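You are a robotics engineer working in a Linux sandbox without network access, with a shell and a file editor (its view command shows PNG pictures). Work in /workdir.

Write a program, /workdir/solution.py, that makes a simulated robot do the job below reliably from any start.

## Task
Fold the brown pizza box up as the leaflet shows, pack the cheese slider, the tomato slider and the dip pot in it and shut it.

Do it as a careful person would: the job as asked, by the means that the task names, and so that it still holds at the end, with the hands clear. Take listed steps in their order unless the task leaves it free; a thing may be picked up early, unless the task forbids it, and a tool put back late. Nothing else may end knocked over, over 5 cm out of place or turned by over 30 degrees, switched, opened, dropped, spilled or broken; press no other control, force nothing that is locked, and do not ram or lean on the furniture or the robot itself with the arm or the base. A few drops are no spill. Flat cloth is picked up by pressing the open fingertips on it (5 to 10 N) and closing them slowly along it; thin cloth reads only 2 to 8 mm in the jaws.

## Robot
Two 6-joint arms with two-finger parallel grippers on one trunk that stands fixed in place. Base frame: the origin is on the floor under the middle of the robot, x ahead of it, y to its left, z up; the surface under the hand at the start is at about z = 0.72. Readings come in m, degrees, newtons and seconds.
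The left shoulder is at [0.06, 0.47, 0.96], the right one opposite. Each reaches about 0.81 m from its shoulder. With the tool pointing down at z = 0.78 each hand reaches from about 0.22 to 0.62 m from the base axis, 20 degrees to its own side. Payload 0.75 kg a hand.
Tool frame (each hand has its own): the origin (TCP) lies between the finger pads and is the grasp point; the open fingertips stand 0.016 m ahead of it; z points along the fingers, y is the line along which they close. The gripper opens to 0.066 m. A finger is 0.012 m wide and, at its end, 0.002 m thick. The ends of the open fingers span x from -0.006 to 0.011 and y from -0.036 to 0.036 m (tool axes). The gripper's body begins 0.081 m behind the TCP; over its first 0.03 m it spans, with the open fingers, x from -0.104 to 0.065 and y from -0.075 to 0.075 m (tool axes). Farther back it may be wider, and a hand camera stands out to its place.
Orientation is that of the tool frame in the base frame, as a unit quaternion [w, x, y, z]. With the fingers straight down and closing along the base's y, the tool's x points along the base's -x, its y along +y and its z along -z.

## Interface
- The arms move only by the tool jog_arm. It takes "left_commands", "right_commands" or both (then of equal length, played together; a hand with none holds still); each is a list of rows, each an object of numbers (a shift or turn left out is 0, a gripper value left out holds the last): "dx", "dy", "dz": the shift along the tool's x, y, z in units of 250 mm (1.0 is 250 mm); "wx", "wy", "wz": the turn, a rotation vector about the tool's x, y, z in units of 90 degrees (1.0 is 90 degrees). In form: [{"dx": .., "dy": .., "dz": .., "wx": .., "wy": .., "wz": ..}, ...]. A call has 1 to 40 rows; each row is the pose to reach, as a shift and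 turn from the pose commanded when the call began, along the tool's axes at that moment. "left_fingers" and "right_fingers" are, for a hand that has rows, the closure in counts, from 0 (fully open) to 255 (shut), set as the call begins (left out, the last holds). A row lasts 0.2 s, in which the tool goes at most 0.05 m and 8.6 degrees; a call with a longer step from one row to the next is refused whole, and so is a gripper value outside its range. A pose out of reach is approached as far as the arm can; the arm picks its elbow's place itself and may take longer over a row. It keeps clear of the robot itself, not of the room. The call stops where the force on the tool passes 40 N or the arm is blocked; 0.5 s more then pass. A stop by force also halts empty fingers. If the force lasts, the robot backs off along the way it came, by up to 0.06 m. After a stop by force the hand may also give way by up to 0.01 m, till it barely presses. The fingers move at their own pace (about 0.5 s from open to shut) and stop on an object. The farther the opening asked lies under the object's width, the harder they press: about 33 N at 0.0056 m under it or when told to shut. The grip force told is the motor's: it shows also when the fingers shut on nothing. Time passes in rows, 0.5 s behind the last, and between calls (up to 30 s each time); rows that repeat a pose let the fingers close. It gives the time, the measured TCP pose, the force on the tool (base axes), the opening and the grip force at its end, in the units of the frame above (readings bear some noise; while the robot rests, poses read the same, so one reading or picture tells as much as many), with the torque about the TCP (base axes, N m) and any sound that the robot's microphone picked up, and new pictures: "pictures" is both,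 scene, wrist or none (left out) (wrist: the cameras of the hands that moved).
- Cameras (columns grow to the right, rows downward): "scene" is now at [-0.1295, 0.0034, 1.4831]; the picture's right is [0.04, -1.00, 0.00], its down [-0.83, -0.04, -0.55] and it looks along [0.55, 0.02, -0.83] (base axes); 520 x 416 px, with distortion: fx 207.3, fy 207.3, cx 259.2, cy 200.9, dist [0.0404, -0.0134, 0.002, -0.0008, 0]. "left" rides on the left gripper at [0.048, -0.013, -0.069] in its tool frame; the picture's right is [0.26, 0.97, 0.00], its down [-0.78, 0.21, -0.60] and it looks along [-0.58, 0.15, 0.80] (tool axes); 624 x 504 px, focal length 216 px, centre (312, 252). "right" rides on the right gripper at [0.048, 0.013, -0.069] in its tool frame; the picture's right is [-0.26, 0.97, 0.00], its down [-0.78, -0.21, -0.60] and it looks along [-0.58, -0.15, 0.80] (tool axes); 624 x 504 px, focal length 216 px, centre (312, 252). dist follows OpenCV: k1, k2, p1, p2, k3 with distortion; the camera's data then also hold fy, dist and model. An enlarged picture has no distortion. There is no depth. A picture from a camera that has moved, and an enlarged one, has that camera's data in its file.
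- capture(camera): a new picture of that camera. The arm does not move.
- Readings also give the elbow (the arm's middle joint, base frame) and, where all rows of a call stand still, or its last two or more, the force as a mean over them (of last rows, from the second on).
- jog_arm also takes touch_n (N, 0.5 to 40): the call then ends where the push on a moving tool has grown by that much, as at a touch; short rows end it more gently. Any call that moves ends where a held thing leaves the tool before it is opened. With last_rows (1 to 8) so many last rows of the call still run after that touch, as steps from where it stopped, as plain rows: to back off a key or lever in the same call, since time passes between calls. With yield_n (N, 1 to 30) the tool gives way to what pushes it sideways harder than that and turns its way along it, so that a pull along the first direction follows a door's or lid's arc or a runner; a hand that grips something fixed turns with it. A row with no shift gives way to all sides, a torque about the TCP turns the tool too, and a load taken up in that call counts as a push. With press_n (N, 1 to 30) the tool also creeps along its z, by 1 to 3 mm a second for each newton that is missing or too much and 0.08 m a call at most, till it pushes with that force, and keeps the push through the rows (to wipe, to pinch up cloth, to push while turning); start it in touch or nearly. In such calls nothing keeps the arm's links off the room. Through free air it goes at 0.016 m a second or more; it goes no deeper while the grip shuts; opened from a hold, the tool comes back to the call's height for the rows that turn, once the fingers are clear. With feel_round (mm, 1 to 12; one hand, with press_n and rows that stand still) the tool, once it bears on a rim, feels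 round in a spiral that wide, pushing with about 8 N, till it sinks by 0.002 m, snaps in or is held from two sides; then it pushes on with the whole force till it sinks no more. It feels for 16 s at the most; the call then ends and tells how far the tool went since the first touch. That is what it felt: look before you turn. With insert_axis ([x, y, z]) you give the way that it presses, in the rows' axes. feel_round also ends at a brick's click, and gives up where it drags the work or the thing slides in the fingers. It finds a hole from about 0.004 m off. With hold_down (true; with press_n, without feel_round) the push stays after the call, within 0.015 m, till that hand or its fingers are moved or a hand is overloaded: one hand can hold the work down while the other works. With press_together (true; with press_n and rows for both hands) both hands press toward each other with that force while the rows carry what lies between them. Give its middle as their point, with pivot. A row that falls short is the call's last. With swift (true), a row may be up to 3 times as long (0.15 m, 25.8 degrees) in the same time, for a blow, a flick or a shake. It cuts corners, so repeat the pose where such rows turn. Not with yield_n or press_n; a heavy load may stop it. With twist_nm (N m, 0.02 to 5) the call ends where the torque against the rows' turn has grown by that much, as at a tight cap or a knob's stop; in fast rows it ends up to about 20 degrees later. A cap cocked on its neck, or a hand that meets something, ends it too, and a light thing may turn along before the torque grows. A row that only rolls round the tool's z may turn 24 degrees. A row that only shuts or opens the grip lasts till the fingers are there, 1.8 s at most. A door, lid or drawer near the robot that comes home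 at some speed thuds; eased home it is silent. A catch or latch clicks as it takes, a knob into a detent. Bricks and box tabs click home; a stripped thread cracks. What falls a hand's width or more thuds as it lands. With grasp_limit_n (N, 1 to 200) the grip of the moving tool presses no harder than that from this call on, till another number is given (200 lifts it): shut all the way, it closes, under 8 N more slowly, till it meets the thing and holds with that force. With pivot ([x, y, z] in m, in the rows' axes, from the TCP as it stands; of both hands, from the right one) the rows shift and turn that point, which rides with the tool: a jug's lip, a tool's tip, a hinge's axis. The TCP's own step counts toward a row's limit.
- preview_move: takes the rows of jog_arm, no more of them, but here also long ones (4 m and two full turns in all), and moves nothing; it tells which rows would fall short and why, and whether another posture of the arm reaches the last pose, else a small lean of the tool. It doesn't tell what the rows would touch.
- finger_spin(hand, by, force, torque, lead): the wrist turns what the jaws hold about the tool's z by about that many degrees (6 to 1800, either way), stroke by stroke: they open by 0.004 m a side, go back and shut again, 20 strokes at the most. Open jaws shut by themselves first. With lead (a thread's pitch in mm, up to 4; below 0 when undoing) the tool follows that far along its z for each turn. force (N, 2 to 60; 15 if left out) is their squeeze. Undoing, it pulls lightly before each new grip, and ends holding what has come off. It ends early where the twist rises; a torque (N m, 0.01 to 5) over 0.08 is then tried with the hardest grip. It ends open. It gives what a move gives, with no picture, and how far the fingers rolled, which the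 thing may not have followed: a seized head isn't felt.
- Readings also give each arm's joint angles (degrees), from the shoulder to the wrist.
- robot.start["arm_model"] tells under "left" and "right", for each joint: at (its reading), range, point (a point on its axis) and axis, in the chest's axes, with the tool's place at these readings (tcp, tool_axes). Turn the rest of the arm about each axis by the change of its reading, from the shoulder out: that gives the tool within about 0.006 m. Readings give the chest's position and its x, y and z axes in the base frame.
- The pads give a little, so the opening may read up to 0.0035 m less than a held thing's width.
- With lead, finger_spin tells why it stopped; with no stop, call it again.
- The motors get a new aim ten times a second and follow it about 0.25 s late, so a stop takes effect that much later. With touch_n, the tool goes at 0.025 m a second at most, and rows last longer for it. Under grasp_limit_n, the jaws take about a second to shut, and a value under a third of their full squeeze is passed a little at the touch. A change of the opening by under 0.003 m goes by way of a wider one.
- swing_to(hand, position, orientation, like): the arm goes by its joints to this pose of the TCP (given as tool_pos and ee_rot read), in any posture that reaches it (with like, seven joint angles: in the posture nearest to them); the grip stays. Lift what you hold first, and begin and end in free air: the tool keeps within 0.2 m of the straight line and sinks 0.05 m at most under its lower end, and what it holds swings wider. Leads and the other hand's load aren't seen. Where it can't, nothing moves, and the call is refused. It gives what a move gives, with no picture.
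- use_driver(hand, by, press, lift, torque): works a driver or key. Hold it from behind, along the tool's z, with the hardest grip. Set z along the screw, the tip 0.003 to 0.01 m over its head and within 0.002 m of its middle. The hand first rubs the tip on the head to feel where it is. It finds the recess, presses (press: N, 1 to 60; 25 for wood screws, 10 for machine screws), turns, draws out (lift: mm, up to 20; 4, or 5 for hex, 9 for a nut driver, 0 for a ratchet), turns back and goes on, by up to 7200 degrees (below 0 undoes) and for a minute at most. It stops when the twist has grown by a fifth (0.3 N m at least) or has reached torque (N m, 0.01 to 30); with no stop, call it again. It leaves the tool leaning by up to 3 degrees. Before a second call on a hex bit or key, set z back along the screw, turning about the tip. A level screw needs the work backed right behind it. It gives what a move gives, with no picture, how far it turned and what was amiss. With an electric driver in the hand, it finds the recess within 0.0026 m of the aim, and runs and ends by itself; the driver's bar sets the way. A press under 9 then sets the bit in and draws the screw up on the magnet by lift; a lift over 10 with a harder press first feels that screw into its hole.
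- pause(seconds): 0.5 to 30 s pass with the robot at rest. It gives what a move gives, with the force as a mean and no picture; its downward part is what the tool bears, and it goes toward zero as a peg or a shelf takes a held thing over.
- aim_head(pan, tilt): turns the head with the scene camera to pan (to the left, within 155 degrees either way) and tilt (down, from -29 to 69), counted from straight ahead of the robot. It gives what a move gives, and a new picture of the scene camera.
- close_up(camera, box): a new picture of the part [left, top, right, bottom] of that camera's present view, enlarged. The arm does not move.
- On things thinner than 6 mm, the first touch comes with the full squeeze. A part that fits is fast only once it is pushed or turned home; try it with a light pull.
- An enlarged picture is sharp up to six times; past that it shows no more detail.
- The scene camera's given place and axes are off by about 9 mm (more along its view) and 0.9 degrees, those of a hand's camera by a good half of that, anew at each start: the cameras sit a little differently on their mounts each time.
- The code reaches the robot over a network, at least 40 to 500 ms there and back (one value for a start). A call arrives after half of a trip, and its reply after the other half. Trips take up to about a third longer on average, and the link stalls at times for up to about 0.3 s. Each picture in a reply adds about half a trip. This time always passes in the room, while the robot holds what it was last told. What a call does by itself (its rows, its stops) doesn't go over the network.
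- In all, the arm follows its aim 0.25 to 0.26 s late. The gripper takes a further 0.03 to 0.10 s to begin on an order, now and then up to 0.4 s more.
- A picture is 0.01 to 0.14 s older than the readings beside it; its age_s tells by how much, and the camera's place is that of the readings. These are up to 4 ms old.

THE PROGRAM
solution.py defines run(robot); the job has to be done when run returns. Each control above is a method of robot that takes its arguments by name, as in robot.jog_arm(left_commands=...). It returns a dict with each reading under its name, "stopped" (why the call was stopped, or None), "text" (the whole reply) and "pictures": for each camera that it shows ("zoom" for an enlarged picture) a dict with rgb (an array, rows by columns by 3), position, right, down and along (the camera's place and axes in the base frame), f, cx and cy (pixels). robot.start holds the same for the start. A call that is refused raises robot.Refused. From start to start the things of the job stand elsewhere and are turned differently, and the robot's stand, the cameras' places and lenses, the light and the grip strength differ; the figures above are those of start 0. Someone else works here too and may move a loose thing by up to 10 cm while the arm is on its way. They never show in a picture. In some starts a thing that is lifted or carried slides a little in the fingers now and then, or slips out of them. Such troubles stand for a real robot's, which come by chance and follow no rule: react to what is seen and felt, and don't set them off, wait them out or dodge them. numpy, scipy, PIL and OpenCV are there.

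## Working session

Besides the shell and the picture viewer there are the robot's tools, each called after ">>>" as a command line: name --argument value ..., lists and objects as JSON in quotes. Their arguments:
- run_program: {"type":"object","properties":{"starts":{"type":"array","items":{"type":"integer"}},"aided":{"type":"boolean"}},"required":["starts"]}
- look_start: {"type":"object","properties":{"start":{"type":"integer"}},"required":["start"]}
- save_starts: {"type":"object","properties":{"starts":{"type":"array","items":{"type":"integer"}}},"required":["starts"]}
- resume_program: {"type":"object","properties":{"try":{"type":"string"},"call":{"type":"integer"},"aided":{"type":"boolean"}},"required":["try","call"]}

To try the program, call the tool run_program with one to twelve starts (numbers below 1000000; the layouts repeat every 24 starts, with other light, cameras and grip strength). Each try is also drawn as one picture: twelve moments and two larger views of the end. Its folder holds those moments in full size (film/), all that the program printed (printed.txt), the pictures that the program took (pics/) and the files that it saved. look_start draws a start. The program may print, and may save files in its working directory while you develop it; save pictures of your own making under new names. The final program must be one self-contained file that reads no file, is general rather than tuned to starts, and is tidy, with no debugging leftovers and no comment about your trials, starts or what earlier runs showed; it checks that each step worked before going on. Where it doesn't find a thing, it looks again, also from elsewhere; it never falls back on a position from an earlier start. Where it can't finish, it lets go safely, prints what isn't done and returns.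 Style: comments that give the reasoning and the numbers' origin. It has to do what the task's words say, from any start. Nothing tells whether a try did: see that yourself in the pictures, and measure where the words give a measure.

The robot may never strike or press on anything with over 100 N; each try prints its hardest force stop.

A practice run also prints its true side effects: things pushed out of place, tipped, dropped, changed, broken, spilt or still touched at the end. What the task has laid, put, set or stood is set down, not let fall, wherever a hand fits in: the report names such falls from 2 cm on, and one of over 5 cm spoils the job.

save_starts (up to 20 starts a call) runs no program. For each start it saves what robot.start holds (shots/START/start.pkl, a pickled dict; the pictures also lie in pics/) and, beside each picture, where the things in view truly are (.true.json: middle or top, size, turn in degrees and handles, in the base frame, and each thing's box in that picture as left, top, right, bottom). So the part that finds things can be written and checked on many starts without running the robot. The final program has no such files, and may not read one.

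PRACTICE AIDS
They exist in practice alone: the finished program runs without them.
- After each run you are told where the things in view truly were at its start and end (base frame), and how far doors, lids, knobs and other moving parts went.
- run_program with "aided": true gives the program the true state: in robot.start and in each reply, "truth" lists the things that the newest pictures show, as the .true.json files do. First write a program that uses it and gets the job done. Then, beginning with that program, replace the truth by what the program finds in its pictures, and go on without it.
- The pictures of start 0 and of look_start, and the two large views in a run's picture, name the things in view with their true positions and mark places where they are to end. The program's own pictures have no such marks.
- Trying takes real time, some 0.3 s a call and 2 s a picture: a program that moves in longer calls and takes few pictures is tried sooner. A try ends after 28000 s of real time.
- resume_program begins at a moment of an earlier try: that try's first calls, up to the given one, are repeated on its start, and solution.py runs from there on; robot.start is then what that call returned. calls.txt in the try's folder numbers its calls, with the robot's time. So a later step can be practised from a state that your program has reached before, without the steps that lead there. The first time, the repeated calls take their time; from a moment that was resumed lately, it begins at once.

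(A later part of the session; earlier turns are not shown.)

View /tmp/m.png

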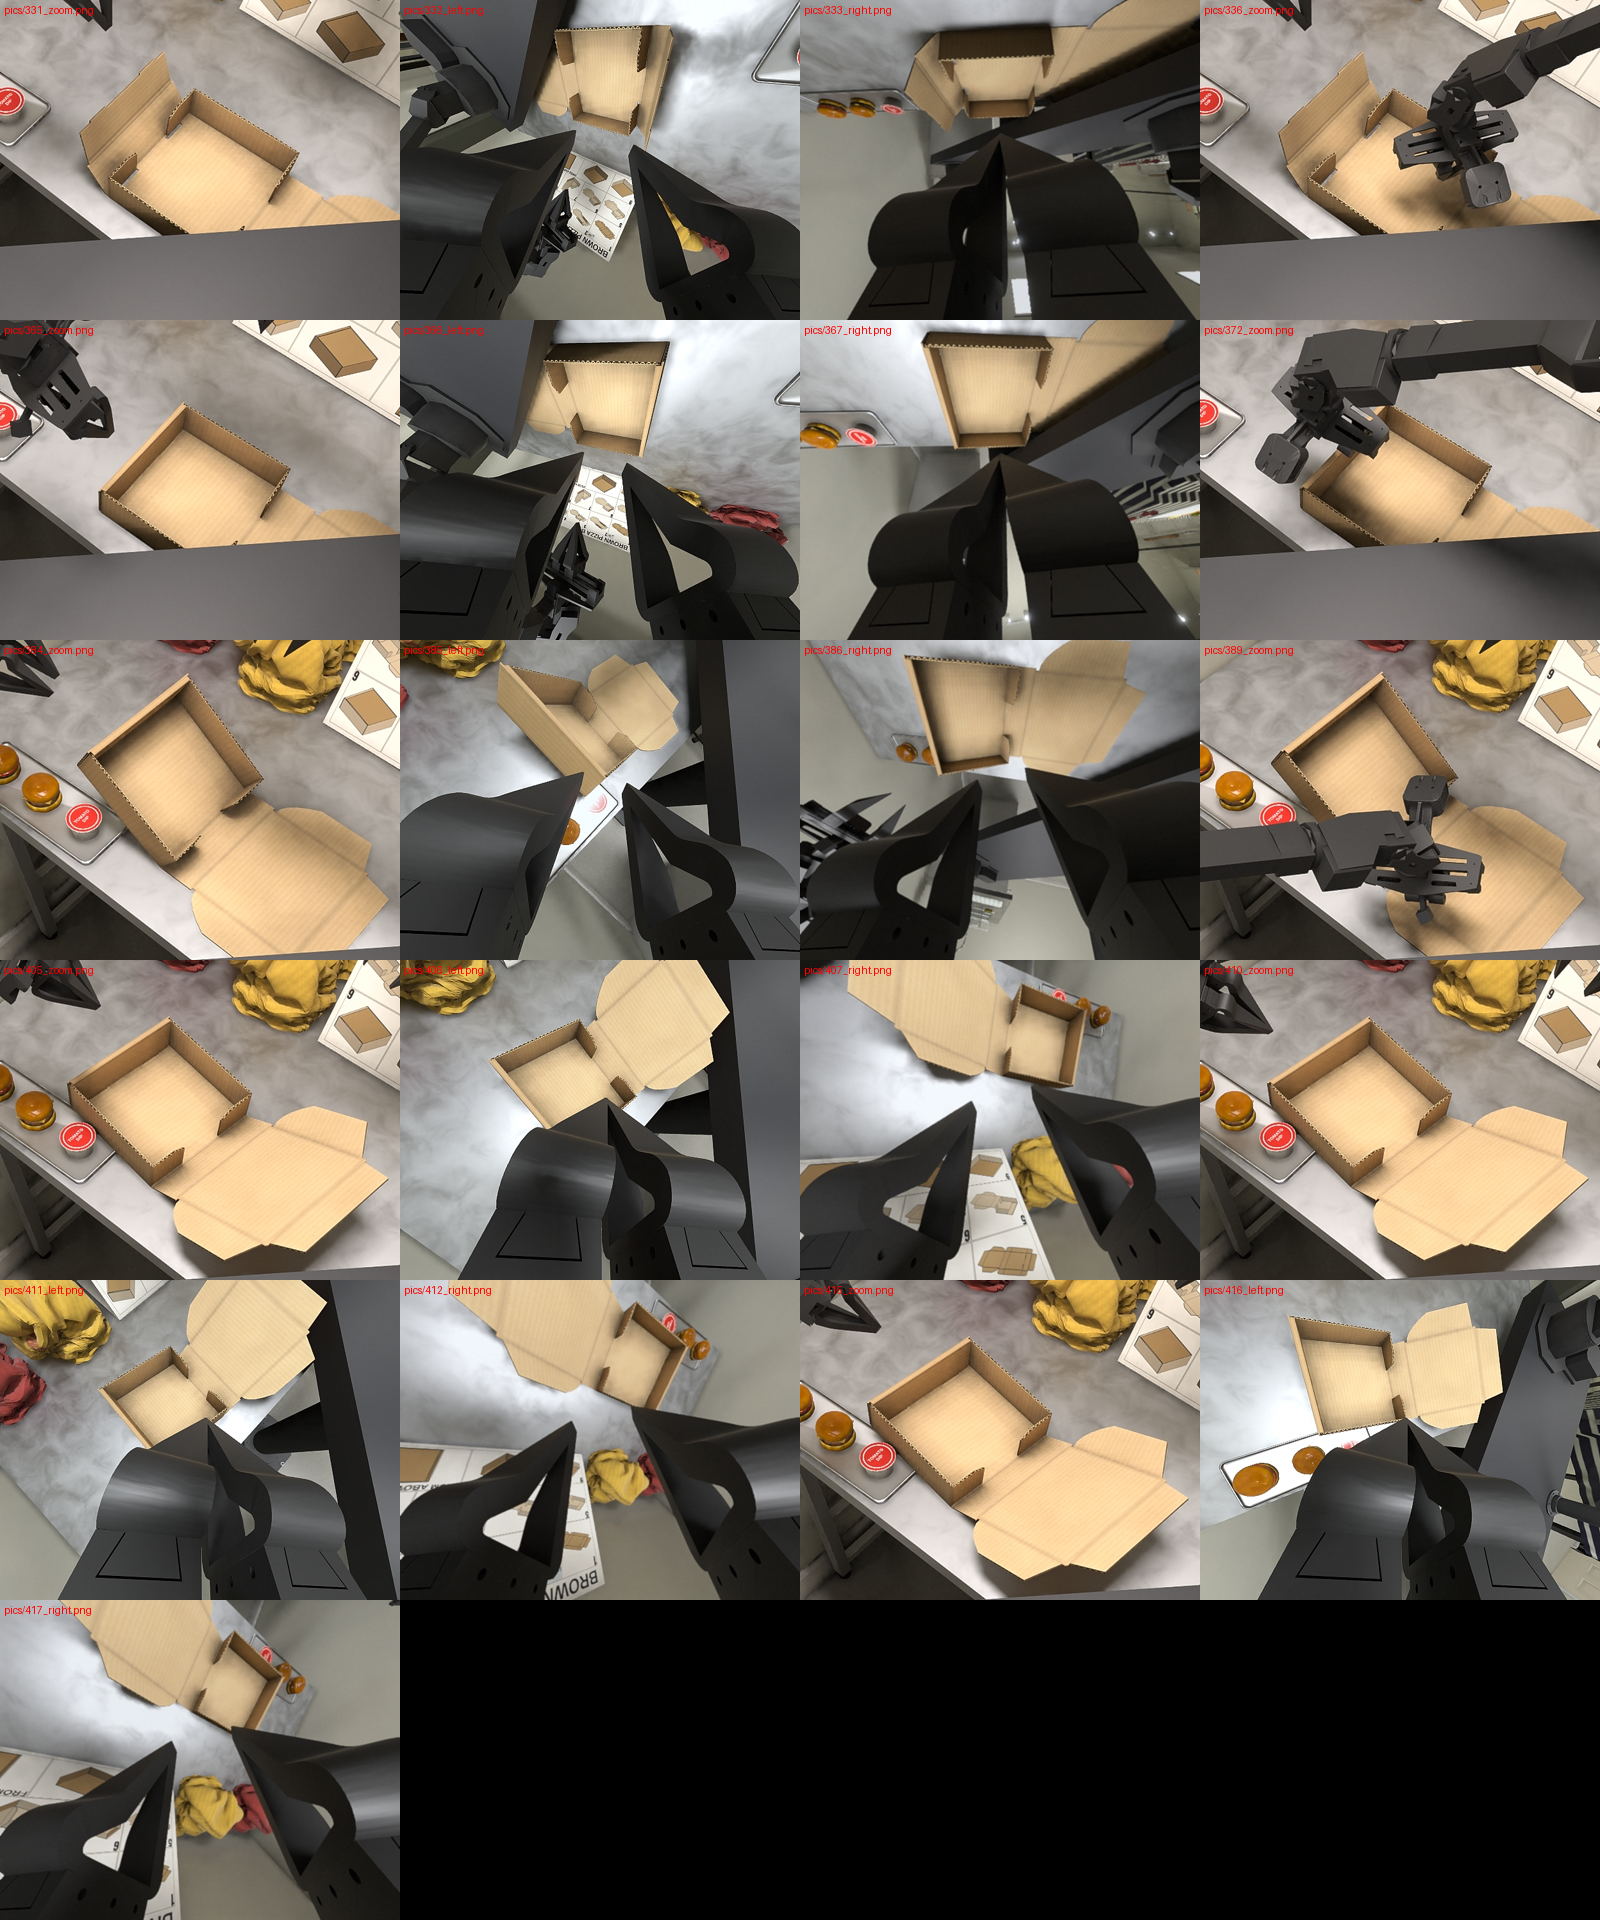

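```bash
cd /workdir/src; cat e_vision.py
```

```text
# ---------------------------------------------------------------- seeing

def sample(image, pixels):
    return map_coordinates(image, [pixels[..., 1] - 0.5, pixels[..., 0] - 0.5], order=1, mode='nearest')


def edge_samples(spacing=6.0):
    """Points along all panels' rims, on both faces: panel number, place in the flat blank, direction."""
    found = []
    for number, panel in enumerate(PANELS.values()):
        corners = np.array(panel.corners, float)
        for a, b in zip(corners, np.roll(corners, -1, axis=0)):
            for d in np.arange(3, norm(b - a) - 2, spacing):
                found += [(number, *(a + unit(b - a) * d), z, *unit(b - a), 0) for z in (0, CARD)]
    found = np.array(found)
    return found[:, 0].astype(int), found[:, 1:4], found[:, 4:]


RIM_PANEL, RIM_POINT, RIM_RUN = edge_samples()


def rim_points(box, index=slice(None), shift=0.0, inset=0.0):
    """The rim samples in the room, shifted along the rim, and set in by a share of the way to the card's other face."""
    R, t = (np.array([getattr(slab, key) for slab in box.slabs.values()])[RIM_PANEL[index]] for key in 'Rt')
    points = RIM_POINT[index] + shift * RIM_RUN[index] + inset * UP * (CARD - 2 * RIM_POINT[index])
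    return np.einsum('nij,nj->ni', R, points) + t


def finger_outline():
    """Points and directions along the edges of the open fingers that the hand's camera sees against the room."""
    points, runs = [], []
    for s in (1, -1):
        near, far = np.array([8.2, s * (FULL_GAP / 2 + 1.5), TIP[2]]), np.array([-1.6, s * FULL_GAP / 2, TIP[2]])
        flank, face = np.array([0.2, s * 0.45, -1]), np.array([-0.35, s * 0.1, -1])
        for a, b in ((near + flank * 3, near + flank * 22), (far + [7.8, 0, 0], far + [1.5, 0, 0]),
                     (far + face * 3, far + face * 30)):
            points += [a + (b - a) * f for f in np.linspace(0, 1, 8)]
            runs += [unit(b - a)] * 8
    return np.array(points), np.array(runs)


def hidden_by(balls, eye, points):
    """Whether the robot's balls stand between the eye and the points; those around the eye itself do not count."""
    to_balls, wide = balls - eye, np.resize(RADII, balls.shape[-2]) + 4
    along, far = unit(points - eye) @ np.swapaxes(to_balls, -1, -2), norm(to_balls)[..., None, :]
    return ((far ** 2 - along ** 2 < wide ** 2) & (along > 0) & (along < norm(points - eye)[..., None])
            & (far > wide + 8)).any(-1)


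class View:
    """A picture, its camera, and the robot's own parts that may hide things in it."""

    def __init__(self, picture, arm, balls):
        self.arm, self.balls = arm, balls
        self.read = arm and arm.read
        self.told = (np.column_stack([picture[key] for key in ('right', 'down', 'along')]),
                     np.array(picture['position']) * 1000)
        self.R, self.eye = self.told
        self.focal = np.array([picture['f'], picture.get('fy', picture['f'])])
        self.centre = np.array([picture['cx'], picture['cy']])
        self.lens = picture.get('dist')
        self.raw = picture['rgb'].astype(np.float32)
        self.rgb = cv2.GaussianBlur(self.raw, (0, 0), 0.7)
        self.grey = self.rgb.mean(-1)
        # Red minus blue over the sum tells brown card from the grey table whatever the shading.
        # Where the red is overexposed, up to half of that difference is lost.
        red, _, blue = np.moveaxis(self.rgb, -1, 0)
        self.warmth = (red - blue) / (self.rgb.sum(-1) + 30) * np.interp(red, [243, 255], [1, 1.8])

    @cached_property
    def structure(self):
        """Local means of the products xx, xy and yy of the brightness' relative slopes."""
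        shade = np.log(cv2.GaussianBlur(self.raw.mean(-1), (0, 0), 0.6) + 15)
        y, x = np.gradient(shade)
        return [cv2.GaussianBlur(product, (0, 0), 1.1) for product in (x * x, x * y, y * y)]

    @cached_property
    def blind(self):
        """Zero where the picture shows the room, nan where the robot is in the way."""
        rows, columns = self.grey.shape
        rays = self.rays(np.stack(np.meshgrid(np.arange(2, columns, 4.0), np.arange(2, rows, 4.0)), -1))
        seen = self.shows(self.eye + rays * ((TABLE - self.eye[2]) / np.minimum(rays[..., 2:], -0.05)), 4)
        return np.where(cv2.resize(seen.astype(np.uint8), (columns, rows), interpolation=cv2.INTER_NEAREST), 0, np.nan)

    def project(self, points, pose=None):
        R, eye = pose or (self.R, self.eye)
        d = (points - eye) @ R
        p = d[..., :2] / np.maximum(d[..., 2:], 1e-3)
        if self.lens is not None:
            k1, k2, p1, p2, k3 = self.lens
            r2, xy = (p ** 2).sum(-1, keepdims=True), p.prod(-1, keepdims=True)
            p = p * (1 + k1 * r2 + k2 * r2 ** 2 + k3 * r2 ** 3) + 2 * xy * [p1, p2] + (r2 + 2 * p ** 2) * [p2, p1]
        return p * self.focal + self.centre

    def rays(self, pixels):
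        p = (pixels - self.centre) / self.focal
        return unit(np.concatenate([p, np.ones_like(p[..., :1])], -1)) @ self.R.T

    def shows(self, points, border=8):
        """Whether points are in the picture and not behind the robot."""
        pixels, d = self.project(points), points - self.eye
        far, rays = norm(d), unit(d)
        seen = (pixels > border).all(-1) & (pixels < np.array(self.grey.shape[::-1]) - border).all(-1)
        seen &= (d @ self.R[:, 2] > 20) & (PLATE.range_along(self.eye, rays) > far)
        return seen & ~hidden_by(self.balls, self.eye, points)

    def card_range(self, box, pixels):
        rays = self.rays(pixels)
        return np.min([slab.range_along(self.eye, rays) for slab in box.solids()], axis=0)

    def outline(self, box, index=np.arange(len(RIM_PANEL))):
        """Rim samples that should show as edges: numbers, pixels, outward normals, and whether card lies behind."""
        index = index[self.shows(rim_points(box, index))]
        points = rim_points(box, index)
        pixels, far = self.project(points), norm(points - self.eye)
        normals = unit(self.project(rim_points(box, index, 1.0)) - pixels + 1e-9)[:, ::-1] * [1, -1]
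        beyond = self.card_range(box, pixels + np.multiply.outer([-7, -3, -0.8, 0.8, 3, 7], normals)) - far
        flip = beyond[2] > beyond[3]
        normals[flip], beyond[:, flip] = -normals[flip], beyond[::-1, flip]
        inner = np.isfinite(beyond[3:]).all(0) & (beyond[3] > 8)
        edge = (abs(beyond[2]) < 5) & (inner | np.isinf(beyond[3:]).all(0))
        return index[edge], pixels[edge], normals[edge], inner[edge]

    def edginess(self, pixels, normals, inner, steps):
        """How much each step along the normals looks like the edge; from 1 on it counts as one."""
        line = pixels[:, None] + normals[:, None] * steps[:, None]
        before, behind = (line + normals[:, None] * d for d in (-1, 1))
        # Against the room, warmth drops; a drop onto the black of the robot does not count.
        lit = np.minimum(*(sample(self.grey, line + normals[:, None] * d) for d in (-3, 3))) > 35
        drop = (sample(self.warmth, before) - sample(self.warmth, behind)) * lit / 0.035
        # Against other card, there is the cut edge's pattern or a step in brightness.
        x, y = normals.T[..., None]
        xx, xy, yy = (sample(image, line) for image in self.structure)
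        slope = np.sqrt(np.maximum(xx * x * x + 2 * xy * x * y + yy * y * y, 0)) / 0.045
        return np.where(inner[:, None], slope, drop)

    def support(self, box, index):
        """Evidence for these rim samples: up to 1 for each that lies on an edge, down to -1 for each that does not."""
        _, pixels, normals, inner = self.outline(box, index)
        return np.sum(np.clip(self.edginess(pixels, normals, inner, np.arange(-2.0, 3)).max(1), 0, 2) - 1)

    def match(self, box, reach):
        """Where the edges really are, within 'reach' pixels: numbers, pixels, normals, and how many were sought."""
        index, pixels, normals, inner = self.outline(box)
        if reach > 6:       # edges within the card's own area are too easily mistaken from afar
            index, pixels, normals, inner = (a[~inner] for a in (index, pixels, normals, inner))
        steps = np.arange(-reach, reach + 0.1, 0.5)
        edge = self.edginess(pixels, normals, inner, steps)
        best, rows = edge.argmax(1), np.arange(len(index))
        found = (edge[rows, best] > 1) & (best > 0) & (best < len(steps) - 1)
        best = np.clip(best, 1, len(steps) - 2)
        a, b, c = (edge[rows, best + k] for k in (-1, 0, 1))
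        offset = steps[best] + 0.5 * np.clip(0.5 * (a - c) / (a - 2 * b + c - 1e-9), -1, 1)
        # Where the fluted cut face shows, the edge is found about a third of the way into it.
        points, middles = rim_points(box, index), rim_points(box, index, inset=0.35)
        cut_shows = np.sum((middles - points) * (self.eye - points), axis=1) > 0
        offset += cut_shows * np.sum((pixels - self.project(middles)) * normals, axis=1)
        return index[found], (pixels + normals * offset[:, None])[found], normals[found], len(index)

    def contrast(self, image, points, outward, places):
        """For each place (x, y, heading) of an outline: summed contrast across it, and how many samples show."""
        turns, limit = np.swapaxes(rot(2, np.radians(places[:, 2])), 1, 2), np.array(image.shape[::-1]) - 1
        image, values = image + self.blind, []
        for ring in (points - outward, points + outward):
            x, y = np.moveaxis(np.clip(self.project(ring @ turns + (places * [1, 1, 0])[:, None]), 0, limit), -1, 0)
            values.append(image[y.astype(int), x.astype(int)])
        difference = np.clip(values[0] - values[1], -0.5, 1)
        return np.nansum(difference, axis=1), np.isfinite(difference).sum(1)

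    def stronger(self, channel, than, least):
        """From 0 to 1: where a colour outweighs another by the logarithm 'least' more than it does in grey things.

        Patches much wider than the food, such as clothes, are left out.
        """
        ratio = np.log((self.rgb[..., channel] + 10) / (self.rgb[..., than] + 10))
        image = np.clip((ratio - np.percentile(ratio[self.grey > 60], 25) - least) / 0.4, 0, 1) * (self.grey > 25)
        if self.arm is None:
            width = int(0.08 * self.focal[0]) | 1       # 80 mm, a metre off
            image = cv2.morphologyEx(image, cv2.MORPH_TOPHAT, np.ones((width, width), np.uint8))
        return image


def match_fingers(view, grey, mount, reach):
    """Where the dark fingers' outline lies in the mean of a hand's pictures."""
    points, runs = finger_outline()
    pixels = view.project(points, mount)
    normals = unit(view.project(points + runs * 0.1, mount) - pixels)[:, ::-1] * [1, -1]
    inside = np.c_[np.full(len(points), 2.0), np.sign(points[:, 1]) * (FULL_GAP / 2 + 6), np.full(len(points), -4.0)]
    normals *= np.sign(np.sum((pixels - view.project(inside, mount)) * normals, axis=1))[:, None]
    steps = np.arange(-reach - 1, reach + 1.01, 0.25)
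    profile = sample(grey, pixels[:, None] + normals[:, None] * steps[:, None])
    rise = profile[:, 8:] - profile[:, :-8]
    weight = (np.maximum(rise - 0.6 * rise.max(1)[:, None], 0)
              * (abs(np.arange(rise.shape[1]) - rise.argmax(1)[:, None]) < 8))
    offset = weight @ steps[4:-4] / (weight.sum(1) + 1e-9)
    found = rise.max(1) > 20
    return points[found], (pixels + normals * offset[:, None])[found], normals[found]


def grid(middle, reach, step, turn=0, turn_step=1):
    """Places (x, y, heading) around a middle one."""
    shifts = np.arange(-(reach // step), reach // step + 1) * step
    turns = np.arange(-(turn // turn_step), turn // turn_step + 1) * turn_step
    return middle + np.stack(np.meshgrid(shifts, shifts, turns), -1).reshape(-1, 3)


def best_match(marks, places):
    """The place where outlines (view, image, points, outward) match best, and their mean contrast there.

    Hidden samples count for a little less than a fair match, so that it gains nothing to hide.
    """
    scores = []
    for part in np.array_split(places, len(places) // 3000 + 1):
        total, seen = np.sum([view.contrast(*mark, part) for view, *mark in marks], axis=0)
        scores.append(total / (0.7 * seen + 0.3 * max(len(mark[2]) for mark in marks) + 1))
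    scores = np.concatenate(scores)
    return places[scores.argmax()], scores.max()


def slide_box(views, box, reach, step, turn):
    """The box where its outline best parts card from the rest, within 'reach' and 'turn' of its place."""
    marks, back = [], rot(2, np.radians(box.place[2]))
    for view in views:
        index, _, normals, inner = view.outline(box, np.arange(0, len(RIM_PANEL), 3))
        points = (rim_points(box, index) - box.place * [1, 1, 0]) @ back
        outward = unit(normals @ view.R[:, :2].T) @ back * step * 0.7
        marks.append((view, view.warmth / 0.07, points[~inner], outward[~inner]))
    return box.moved(best_match(marks, grid(box.place, reach, step, turn, step / 3))[0])


def bent(box, hinges, angles):
    """The two creases of the wall top lie too close to tell apart, so they are taken to bend alike."""
    angles = dict(zip(hinges, angles))
    return box.folded(angles | {'inner wall': angles['wall top']} if 'wall top' in angles else angles)


def swing_hinges(views, box, ranges):
    """The box with the named hinges at those angles of their ranges that the pictures support best."""
    tries = [bent(box, ranges, angles) for angles in itertools.product(*ranges.values())]
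    tries += [box.folded(TUCKED)] * ('wall top' in ranges)
    moving = np.flatnonzero(norm(rim_points(tries[0]) - rim_points(tries[-1])) > 4)
    moving = moving[::len(moving) // 150 | 1]         # an odd stride takes both faces
    return max(tries, key=lambda guess: sum(view.support(guess, moving) for view in views)
               - sum(abs(guess.angles[name] - box.angles[name]) for name in ranges) / 20)


def find_blank(view):
    """The flat blank's place in a scene picture, by sliding its shape over the card-coloured cells; or None."""
    cell = 4.0
    x, y = np.arange(0, 900, cell), np.arange(-700, 600, cell)
    points = np.stack(np.broadcast_arrays(x[:, None], y, TABLE + CARD), -1)
    warmth, grey = (sample(image, view.project(points)) for image in (view.warmth, view.grey))
    shown = view.shows(points, 2) & (grey > 60)
    warmth -= np.percentile(warmth[shown], 35)          # the bare table sets the light's colour
    vote = np.where((warmth > 0.05) & (warmth < 0.24), 1, -1).astype(np.float32) * shown
    best = 0, None
    for heading in range(0, 360, 3):
        shape = np.zeros((201, 201), np.uint8)
        for panel in PANELS.values():
            corners = np.array(panel.corners) @ rot(2, np.radians(heading))[:2, :2].T / cell + 100
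            cv2.fillConvexPoly(shape, np.round(corners[:, ::-1]).astype(np.int32), 1)
        kernel = 2.0 * shape - cv2.dilate(shape, np.ones((11, 11)))     # card inside, none in a band around
        score = cv2.filter2D(vote, -1, kernel, borderType=cv2.BORDER_CONSTANT)
< truncated 26 characters >index(score.argmax(), score.shape)
        if score[i, j] > best[0]:
            best = score[i, j], (x[i], y[j], heading)
    return Box(best[1]) if best[0] * cell ** 2 > 40000 else None      # a third of the blank's area at least


def rectangle_marks(length, width):
    """Points along the sides of a rectangle about the origin, and the outward direction at each."""
    outward = np.repeat([(1.0, 0, 0), (0, 1, 0), (-1, 0, 0), (0, -1, 0)], 14, axis=0)
    along = np.cross(UP, outward) * np.tile(np.linspace(-0.93, 0.93, 14), 4)[:, None]
    return (outward + along) * [length / 2, width / 2, 0], outward


def find_leaflet(views, box):
    """The leaflet's stand: a white board of 420 x 328 mm that leans back at 54 degrees and faces the work."""
    points, outward = rectangle_marks(420, 328)
    lean, middle = rot(0, np.radians(54)), UP * (TABLE + 164 * sin(54))
    places = grid([450, 0, 0], 650, 20, 180, 5)
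    toward = (box.place - places)[:, :2]
    places = places[(np.sum(unit(toward) * np.c_[sin(places[:, 2]), -cos(places[:, 2])], axis=1) > 0.75)
                    & (abs(norm(toward) - 400) < 200) & (places[:, 0] > 200)]
    for step, blot in ((16, 17), (7, 5), (3, 1)):       # at first the print is blotted out
        whites = [np.log(cv2.morphologyEx(view.rgb.min(-1), cv2.MORPH_CLOSE, np.ones((blot, blot))) + 20) / 0.2
                  + np.where(view.grey > 70, 0, np.nan) for view in views]
        place, _ = best_match([(view, white, points @ lean.T + middle, outward @ lean.T * step)
                               for view, white in zip(views, whites)], places)
        places = grid(place, 2.5 * step, step / 2.5, step / 2, step / 10)
    R = rot(2, np.radians(place[2])) @ lean
    return Slab(rectangle(-210, 210, -200, 164), 60, R, place * [1, 1, 0] + middle - R[:, 2] * 60)


def find_tray(view, near):
    """The steel tray of 100 x 270 mm, by the fine lines of its rim."""
    points, outward = rectangle_marks(104, 274)
    xx, _, yy = view.structure
    mark = view, np.sqrt(xx + yy) / 0.08, points + UP * (TABLE + 7), outward * 5
    place, _ = best_match([mark], grid([*near[:2], 0], 90, 6, 90, 3))
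    place, _ = best_match([mark], grid(place, 6, 2, 3, 1))
    return Slab(rectangle(-50, 50, -135, 135), 9, rot(2, np.radians(place[2])), np.r_[place[:2], TABLE])


def loose_hinges(panel):
    """The hinges that work on a panel may have bent, in the order to search them, and the angles to try."""
    if panel == 'front wall':       # unless it is tucked in, it springs back into these ranges
        return [{'front wall': range(0, 71, 5), 'wall top': range(0, 73, 6)}]
    if panel == 'lid':
        return [{'back wall': range(35, 96, 6), 'lid': range(0, 95, 5)}, {'flap': range(40, 112, 4)}]
    ears = [name for name in PANELS if PANELS[name].parent == panel and 'ear' in name]
    return ([{panel: range(-20 if 'ear' in panel else 0, 112, 3)}] if panel else []) + [
        {ear: range(-21, 6, 3)} for ear in ears]


# How far off the calibration's unknowns may be: per arm six joints and the camera's turn and place, then
# the scene camera's turn and place.
ARM_DOUBT = np.r_[np.radians([1, 1, 1, 3, 2, 3]), np.radians([0.6] * 3), [5.0] * 3]
DOUBT = np.r_[ARM_DOUBT, ARM_DOUBT, np.radians([1.0] * 3), [9.0] * 3] / 2
# After it, a hand's camera is still a little off, in another way in each posture.
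POSTURE_DOUBT = np.r_[np.tile(np.r_[np.zeros(6), np.radians([0.06] * 3), [0.25] * 3], 2), np.zeros(6)]
HINGES = [name for name in PANELS if name not in ('base', 'inner wall')]


class Watcher(Mover):
    """Adds the cameras: calibration, and following the box through its folds."""

    def __init__(self, robot):
        super().__init__(robot)
        self.errors = np.zeros(len(DOUBT))
        self.scene = None
        for arm in self.arms:
            (R, eye), (p, tool) = View(robot.start['pictures'][arm.name], arm, None).told, self.tool_reading(arm)
            arm.mount = Rotation.from_matrix(tool.T @ R).as_matrix(), (eye - p) @ tool

    def arm_errors(self, arm, errors):
        return errors[:12] if arm is self.left else errors[12:24]

    def mount(self, arm, errors):
        e = self.arm_errors(arm, errors)
        return turn(e[6:9]) @ arm.mount[0], arm.mount[1] + e[9:]

    def camera(self, view, errors):
        if view.arm is None:
            return turn(errors[24:27]) @ view.told[0], view.told[1] + errors[27:]
        tip, R = view.arm.pose(view.read + self.arm_errors(view.arm, errors)[:6])
        mount_R, mount_p = self.mount(view.arm, errors)
        return R @ mount_R, tip + R @ (mount_p - TIP)

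    def view(self, picture, arm=None):
        view = View(picture, arm, np.concatenate([a.balls(a.measured()) for a in self.arms]))
        view.R, view.eye = self.camera(view, self.errors)
        return view

    def hand_view(self, arm):
        return self.view(self.robot.capture(camera=arm.name)['pictures'][arm.name], arm)

    def zoom_view(self, around=None, size=290):
        """An enlarged scene picture of about 'size' mm to each side of a point, or of the box."""
        scene = self.scene
        if around is None:
            points = rim_points(self.box)
            around = points[points[:, 0] > 200].mean(0)         # the robot's plate hides the rest
        middle, half = scene.project(around), size * scene.focal[0] / norm(around - scene.eye)
        limits = np.clip(np.r_[middle - [half, half * 0.8], middle + [half, half * 0.8]], 0,
                         np.tile(scene.grey.shape[::-1], 2))
        reply = self.robot.close_up(camera='scene', box=limits.astype(int).tolist())
        return self.view(reply['pictures']['zoom'])

    def fit(self, views, box, reaches, hinges=(), doubt=POSTURE_DOUBT):
        """Fit the box's place, the named hinges and the calibration, as far as it is in doubt, to the views' edges.

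        Returns the box, the calibration and the share of the edges that lie within 2 pixels.
        """
        count = 3 + len(hinges)
        x = start = np.r_[box.place, [box.angles[name] for name in hinges], self.errors]
        hands = [[view for view in views if view.arm is arm] for arm in self.arms if doubt is DOUBT]
        hands = [(group[0], np.mean([view.grey for view in group], axis=0)) for group in hands if group]
        doubt = np.r_[20, 20, 3, [1.5] * len(hinges), doubt]
        steps = np.diag(doubt)[doubt > 0]

        def unpack(x):
            return bent(box.moved(x[:3]), hinges, x[3:count]), x[count:]

        def misses(x):
            guess, errors = unpack(x)
            points = rim_points(guess)
            out = [np.sum((view.project(points[index], self.camera(view, errors)) - pixels) * normals, axis=1)
                   for view, (index, pixels, normals, _) in zip(views, rims)]
            out += [3 * np.sum((view.project(points, self.mount(view.arm, errors)) - pixels) * normals, axis=1)
                    for (view, _), (points, pixels, normals) in zip(hands, fingers)]
            return np.concatenate(out)

        for reach in reaches:
            guess, errors = unpack(x)
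            for view in views:
                view.R, view.eye = self.camera(view, errors)
            rims = [view.match(guess, reach) for view in views]
            fingers = [match_fingers(view, grey, self.mount(view.arm, errors), reach) for view, grey in hands]
            miss = misses(x)
            slopes = np.array([misses(x + step * 1e-3) - miss for step in steps]).T / 1e-3
            for _ in range(5):      # Gauss-Newton with Cauchy weights, so that false edges count for little
                weighted = slopes.T / (1 + (miss / max(0.7, reach / 5)) ** 2)
                x = x - np.linalg.solve(weighted @ slopes + np.eye(len(steps)),
                                        weighted @ miss + (x - start)[doubt > 0] / doubt[doubt > 0]) @ steps
                miss = misses(x)
        matched = sum(len(rim[0]) for rim in rims)
        return *unpack(x), np.sum(abs(miss[:matched]) < 2) / max(60, sum(rim[3] for rim in rims))

    def locate(self, views, box, panel, reach):
        """The box as the views show it, searched within 'reach' of this one, and the share of its edges found."""
        for view in views:
            view.R, view.eye = self.camera(view, self.errors)
        if reach > 30:
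            box = slide_box(views, box, reach, 14, 35)
        box = self.fit(views, slide_box(views, box, 30, 6, 10), (10, 7))[0]
        for ranges in loose_hinges(panel):
            box = swing_hinges(views, box, ranges)
        # Small angles are hard to tell from none, so panels that nothing has touched are taken to lie flat.
        touched = {panel} | {name for name in PANELS if abs(box.angles[name]) > 8}
        hinges = [h for h in HINGES if touched & {h, PANELS[h].parent} and not (box.tucked and h in TUCKED)]
        box, _, share = self.fit(views, box, (8, 5, 3), hinges)
        return box, share

    def lookout(self, arm, panel):
        """A pose from which the hand's camera sees the box, and the arm hides little from the scene camera."""
        n, some = 1200, np.arange(0, len(RIM_PANEL), 13)
        points = rim_points(self.box, some)
        weights = 1.0 + 6 * (np.array(list(PANELS))[RIM_PANEL[some]] == panel)
        z = unit(self.rng.uniform([-1, -1, -1.4], [1, 1, -0.9], (n, 3)))
        q = arm.solve(np.average(points, 0, weights) - z * self.rng.uniform(170, 290, (n, 1)),
                      frame(z, self.rng.normal(size=(n, 3))))
        q = q[joint_room(q) > 8]
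        q = q[self.free_space(arm, q, arm.gap) > 40]
        if not len(q):
            raise Miss(f'the {arm.name} camera has no free view')
        tips, R = arm.pose(q)
        d = (points - (tips + R @ (arm.mount[1] - TIP))[:, None]) @ R @ arm.mount[0]
        # The fingers fill the lower part of the picture.
        seen = (abs(d[..., 0]) < 1.25 * d[..., 2]) & (abs(d[..., 1] + 0.63 * d[..., 2]) < 0.46 * d[..., 2])
        balls = arm.balls(q)
        score = (seen - 1.5 * hidden_by(balls, self.scene.eye, points)) @ weights / weights.sum()
        for slab in self.things.values():
            score -= 0.3 * hidden_by(balls, self.scene.eye, slab.t[None])[:, 0] * (slab.t[2] < TABLE + 10)
        return arm.pose(q[(score - 0.08 * abs(q - arm.q).max(1)).argmax()])

    def look_around(self, panel=None):
        """Pictures of the box from both hands and from above."""
        for arm in self.arms:
            try:
                self.fly(arm, *self.lookout(arm, panel))
            except Miss as miss:
                print(f'Looking from where the hand is: {miss}')
        return [self.zoom_view(), *map(self.hand_view, self.arms)]

    def look(self, panel=None, before=None):
        """Find the box again after work on a panel: near where it should be, else anywhere within reach of that."""
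        guesses = [self.box] + [before] * (before not in (None, self.box))
        guesses += [Box(box.place, 'lid' if box.ground == 'base' else 'base', box.angles)
                    for box in guesses if panel == 'back wall']
        for least in (0.55, 0.5, 0.4):
            views = self.look_around(panel)
            found = [self.locate(views, box, panel, 30) for box in guesses[:4 if panel == 'back wall' else 1]]
            if max(share for _, share in found) < 0.62:
                found += [self.locate(views, box, panel, 210) for box in guesses]
            box, share = max(found, key=lambda pair: pair[1])
            if share > least:
                self.box = box
                return
        raise GiveUp('the box is not to be made out in the pictures')

    def check_place(self):
        """Someone may have moved the box since the last look."""
        moved = slide_box([self.zoom_view()], self.box, 110, 10, 0)
        if norm(moved.place - self.box.place) > 15:
            raise Miss('the box has been moved')

    def viewpoints(self, arm, count):
        """Poses with unlike wrist angles from which the hand's camera has the blank in the middle of its picture."""
        n = 3000
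        tips = self.box.at(30, 0, 0) + self.rng.uniform([-120, -200, 110], [200, 260, 180], (n, 3))
        R = tilted(unit((arm.shoulder - self.box.at(0, 0)) * [1, 1, 0]), self.rng.uniform(-12, 48, n),
                   self.rng.uniform(-35, 35, n), self.rng.uniform(-180, 180, n))
        q = arm.solve(tips, R)
        eye, look = tips + R @ (arm.mount[1] - TIP), R @ unit([-0.25, 0, 0.95])
        centred = eye + look * ((TABLE - eye[:, 2]) / look[:, 2])[:, None]
        q = q[(joint_room(q) > 5) & (look[:, 2] < -0.6) & (abs(q[:, 5]) < 2.3)
              & (norm(centred - self.box.at(45, 0)) < 75)]
        q = q[self.free_space(arm, q, FULL_GAP) > 45]
        if len(q) < count:
            raise Miss(f'the {arm.name} camera cannot get a look at the blank')
        chosen = [abs(q - arm.q).max(1).argmin()]
        while len(chosen) < count:
            chosen.append(norm((q[:, None] - q[chosen]) * [2, 1, 1, 1, 1, 0.5]).min(1).argmax())
        q = q[chosen][np.argsort(q[chosen, 5])]
        return zip(*arm.pose(q if abs(q[0, 5] - arm.q[5]) < abs(q[-1, 5] - arm.q[5]) else q[::-1]))

    def calibrate(self):
        """The readings are degrees off, the work needs millimetres: use the blank as a calibration target."""
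        views = []
        for arm in self.arms:
            for tip, R in self.viewpoints(arm, 6):
                try:
                    self.fly(arm, tip, R)
                except Miss as miss:
                    print(f'Looking from where the hand is: {miss}')
                self.move(arm, rest=1)
                views.append(self.hand_view(arm))
            self.park(arm)
        views.append(self.zoom_view())
        box, errors, share = self.fit(views, self.box, (40, 28, 18, 10, 5, 3, 3), doubt=DOUBT)
        if share < 0.6:
            raise Miss('the pictures of the blank do not agree')
        self.box, self.errors, self.things['leaflet'] = box, errors, find_leaflet(views[::2], box)
        self.scene.R, self.scene.eye = self.camera(self.scene, errors)
        for arm in self.arms:
            arm.offsets = self.arm_errors(arm, errors)[:6]
            self.settle(arm)

    def find_bearings(self):
        """Find the blank and calibrate on it. If that fails, look again with the hands out of the way."""
        self.scene = self.view(self.robot.start['pictures']['scene'])
        for _ in range(4):
            self.box = find_blank(self.scene)
            try:
                if self.box is None:
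                    raise Miss('the blank is not in view')
                self.things['leaflet'] = find_leaflet([self.scene], self.box)
                return self.calibrate()
            except Miss as miss:
                print(f'Looking again: {miss}')
            for arm in self.arms:
                self.park(arm)
            self.scene = self.view(self.robot.capture(camera='scene')['pictures']['scene'])
        raise GiveUp('could not find the flat box')
```

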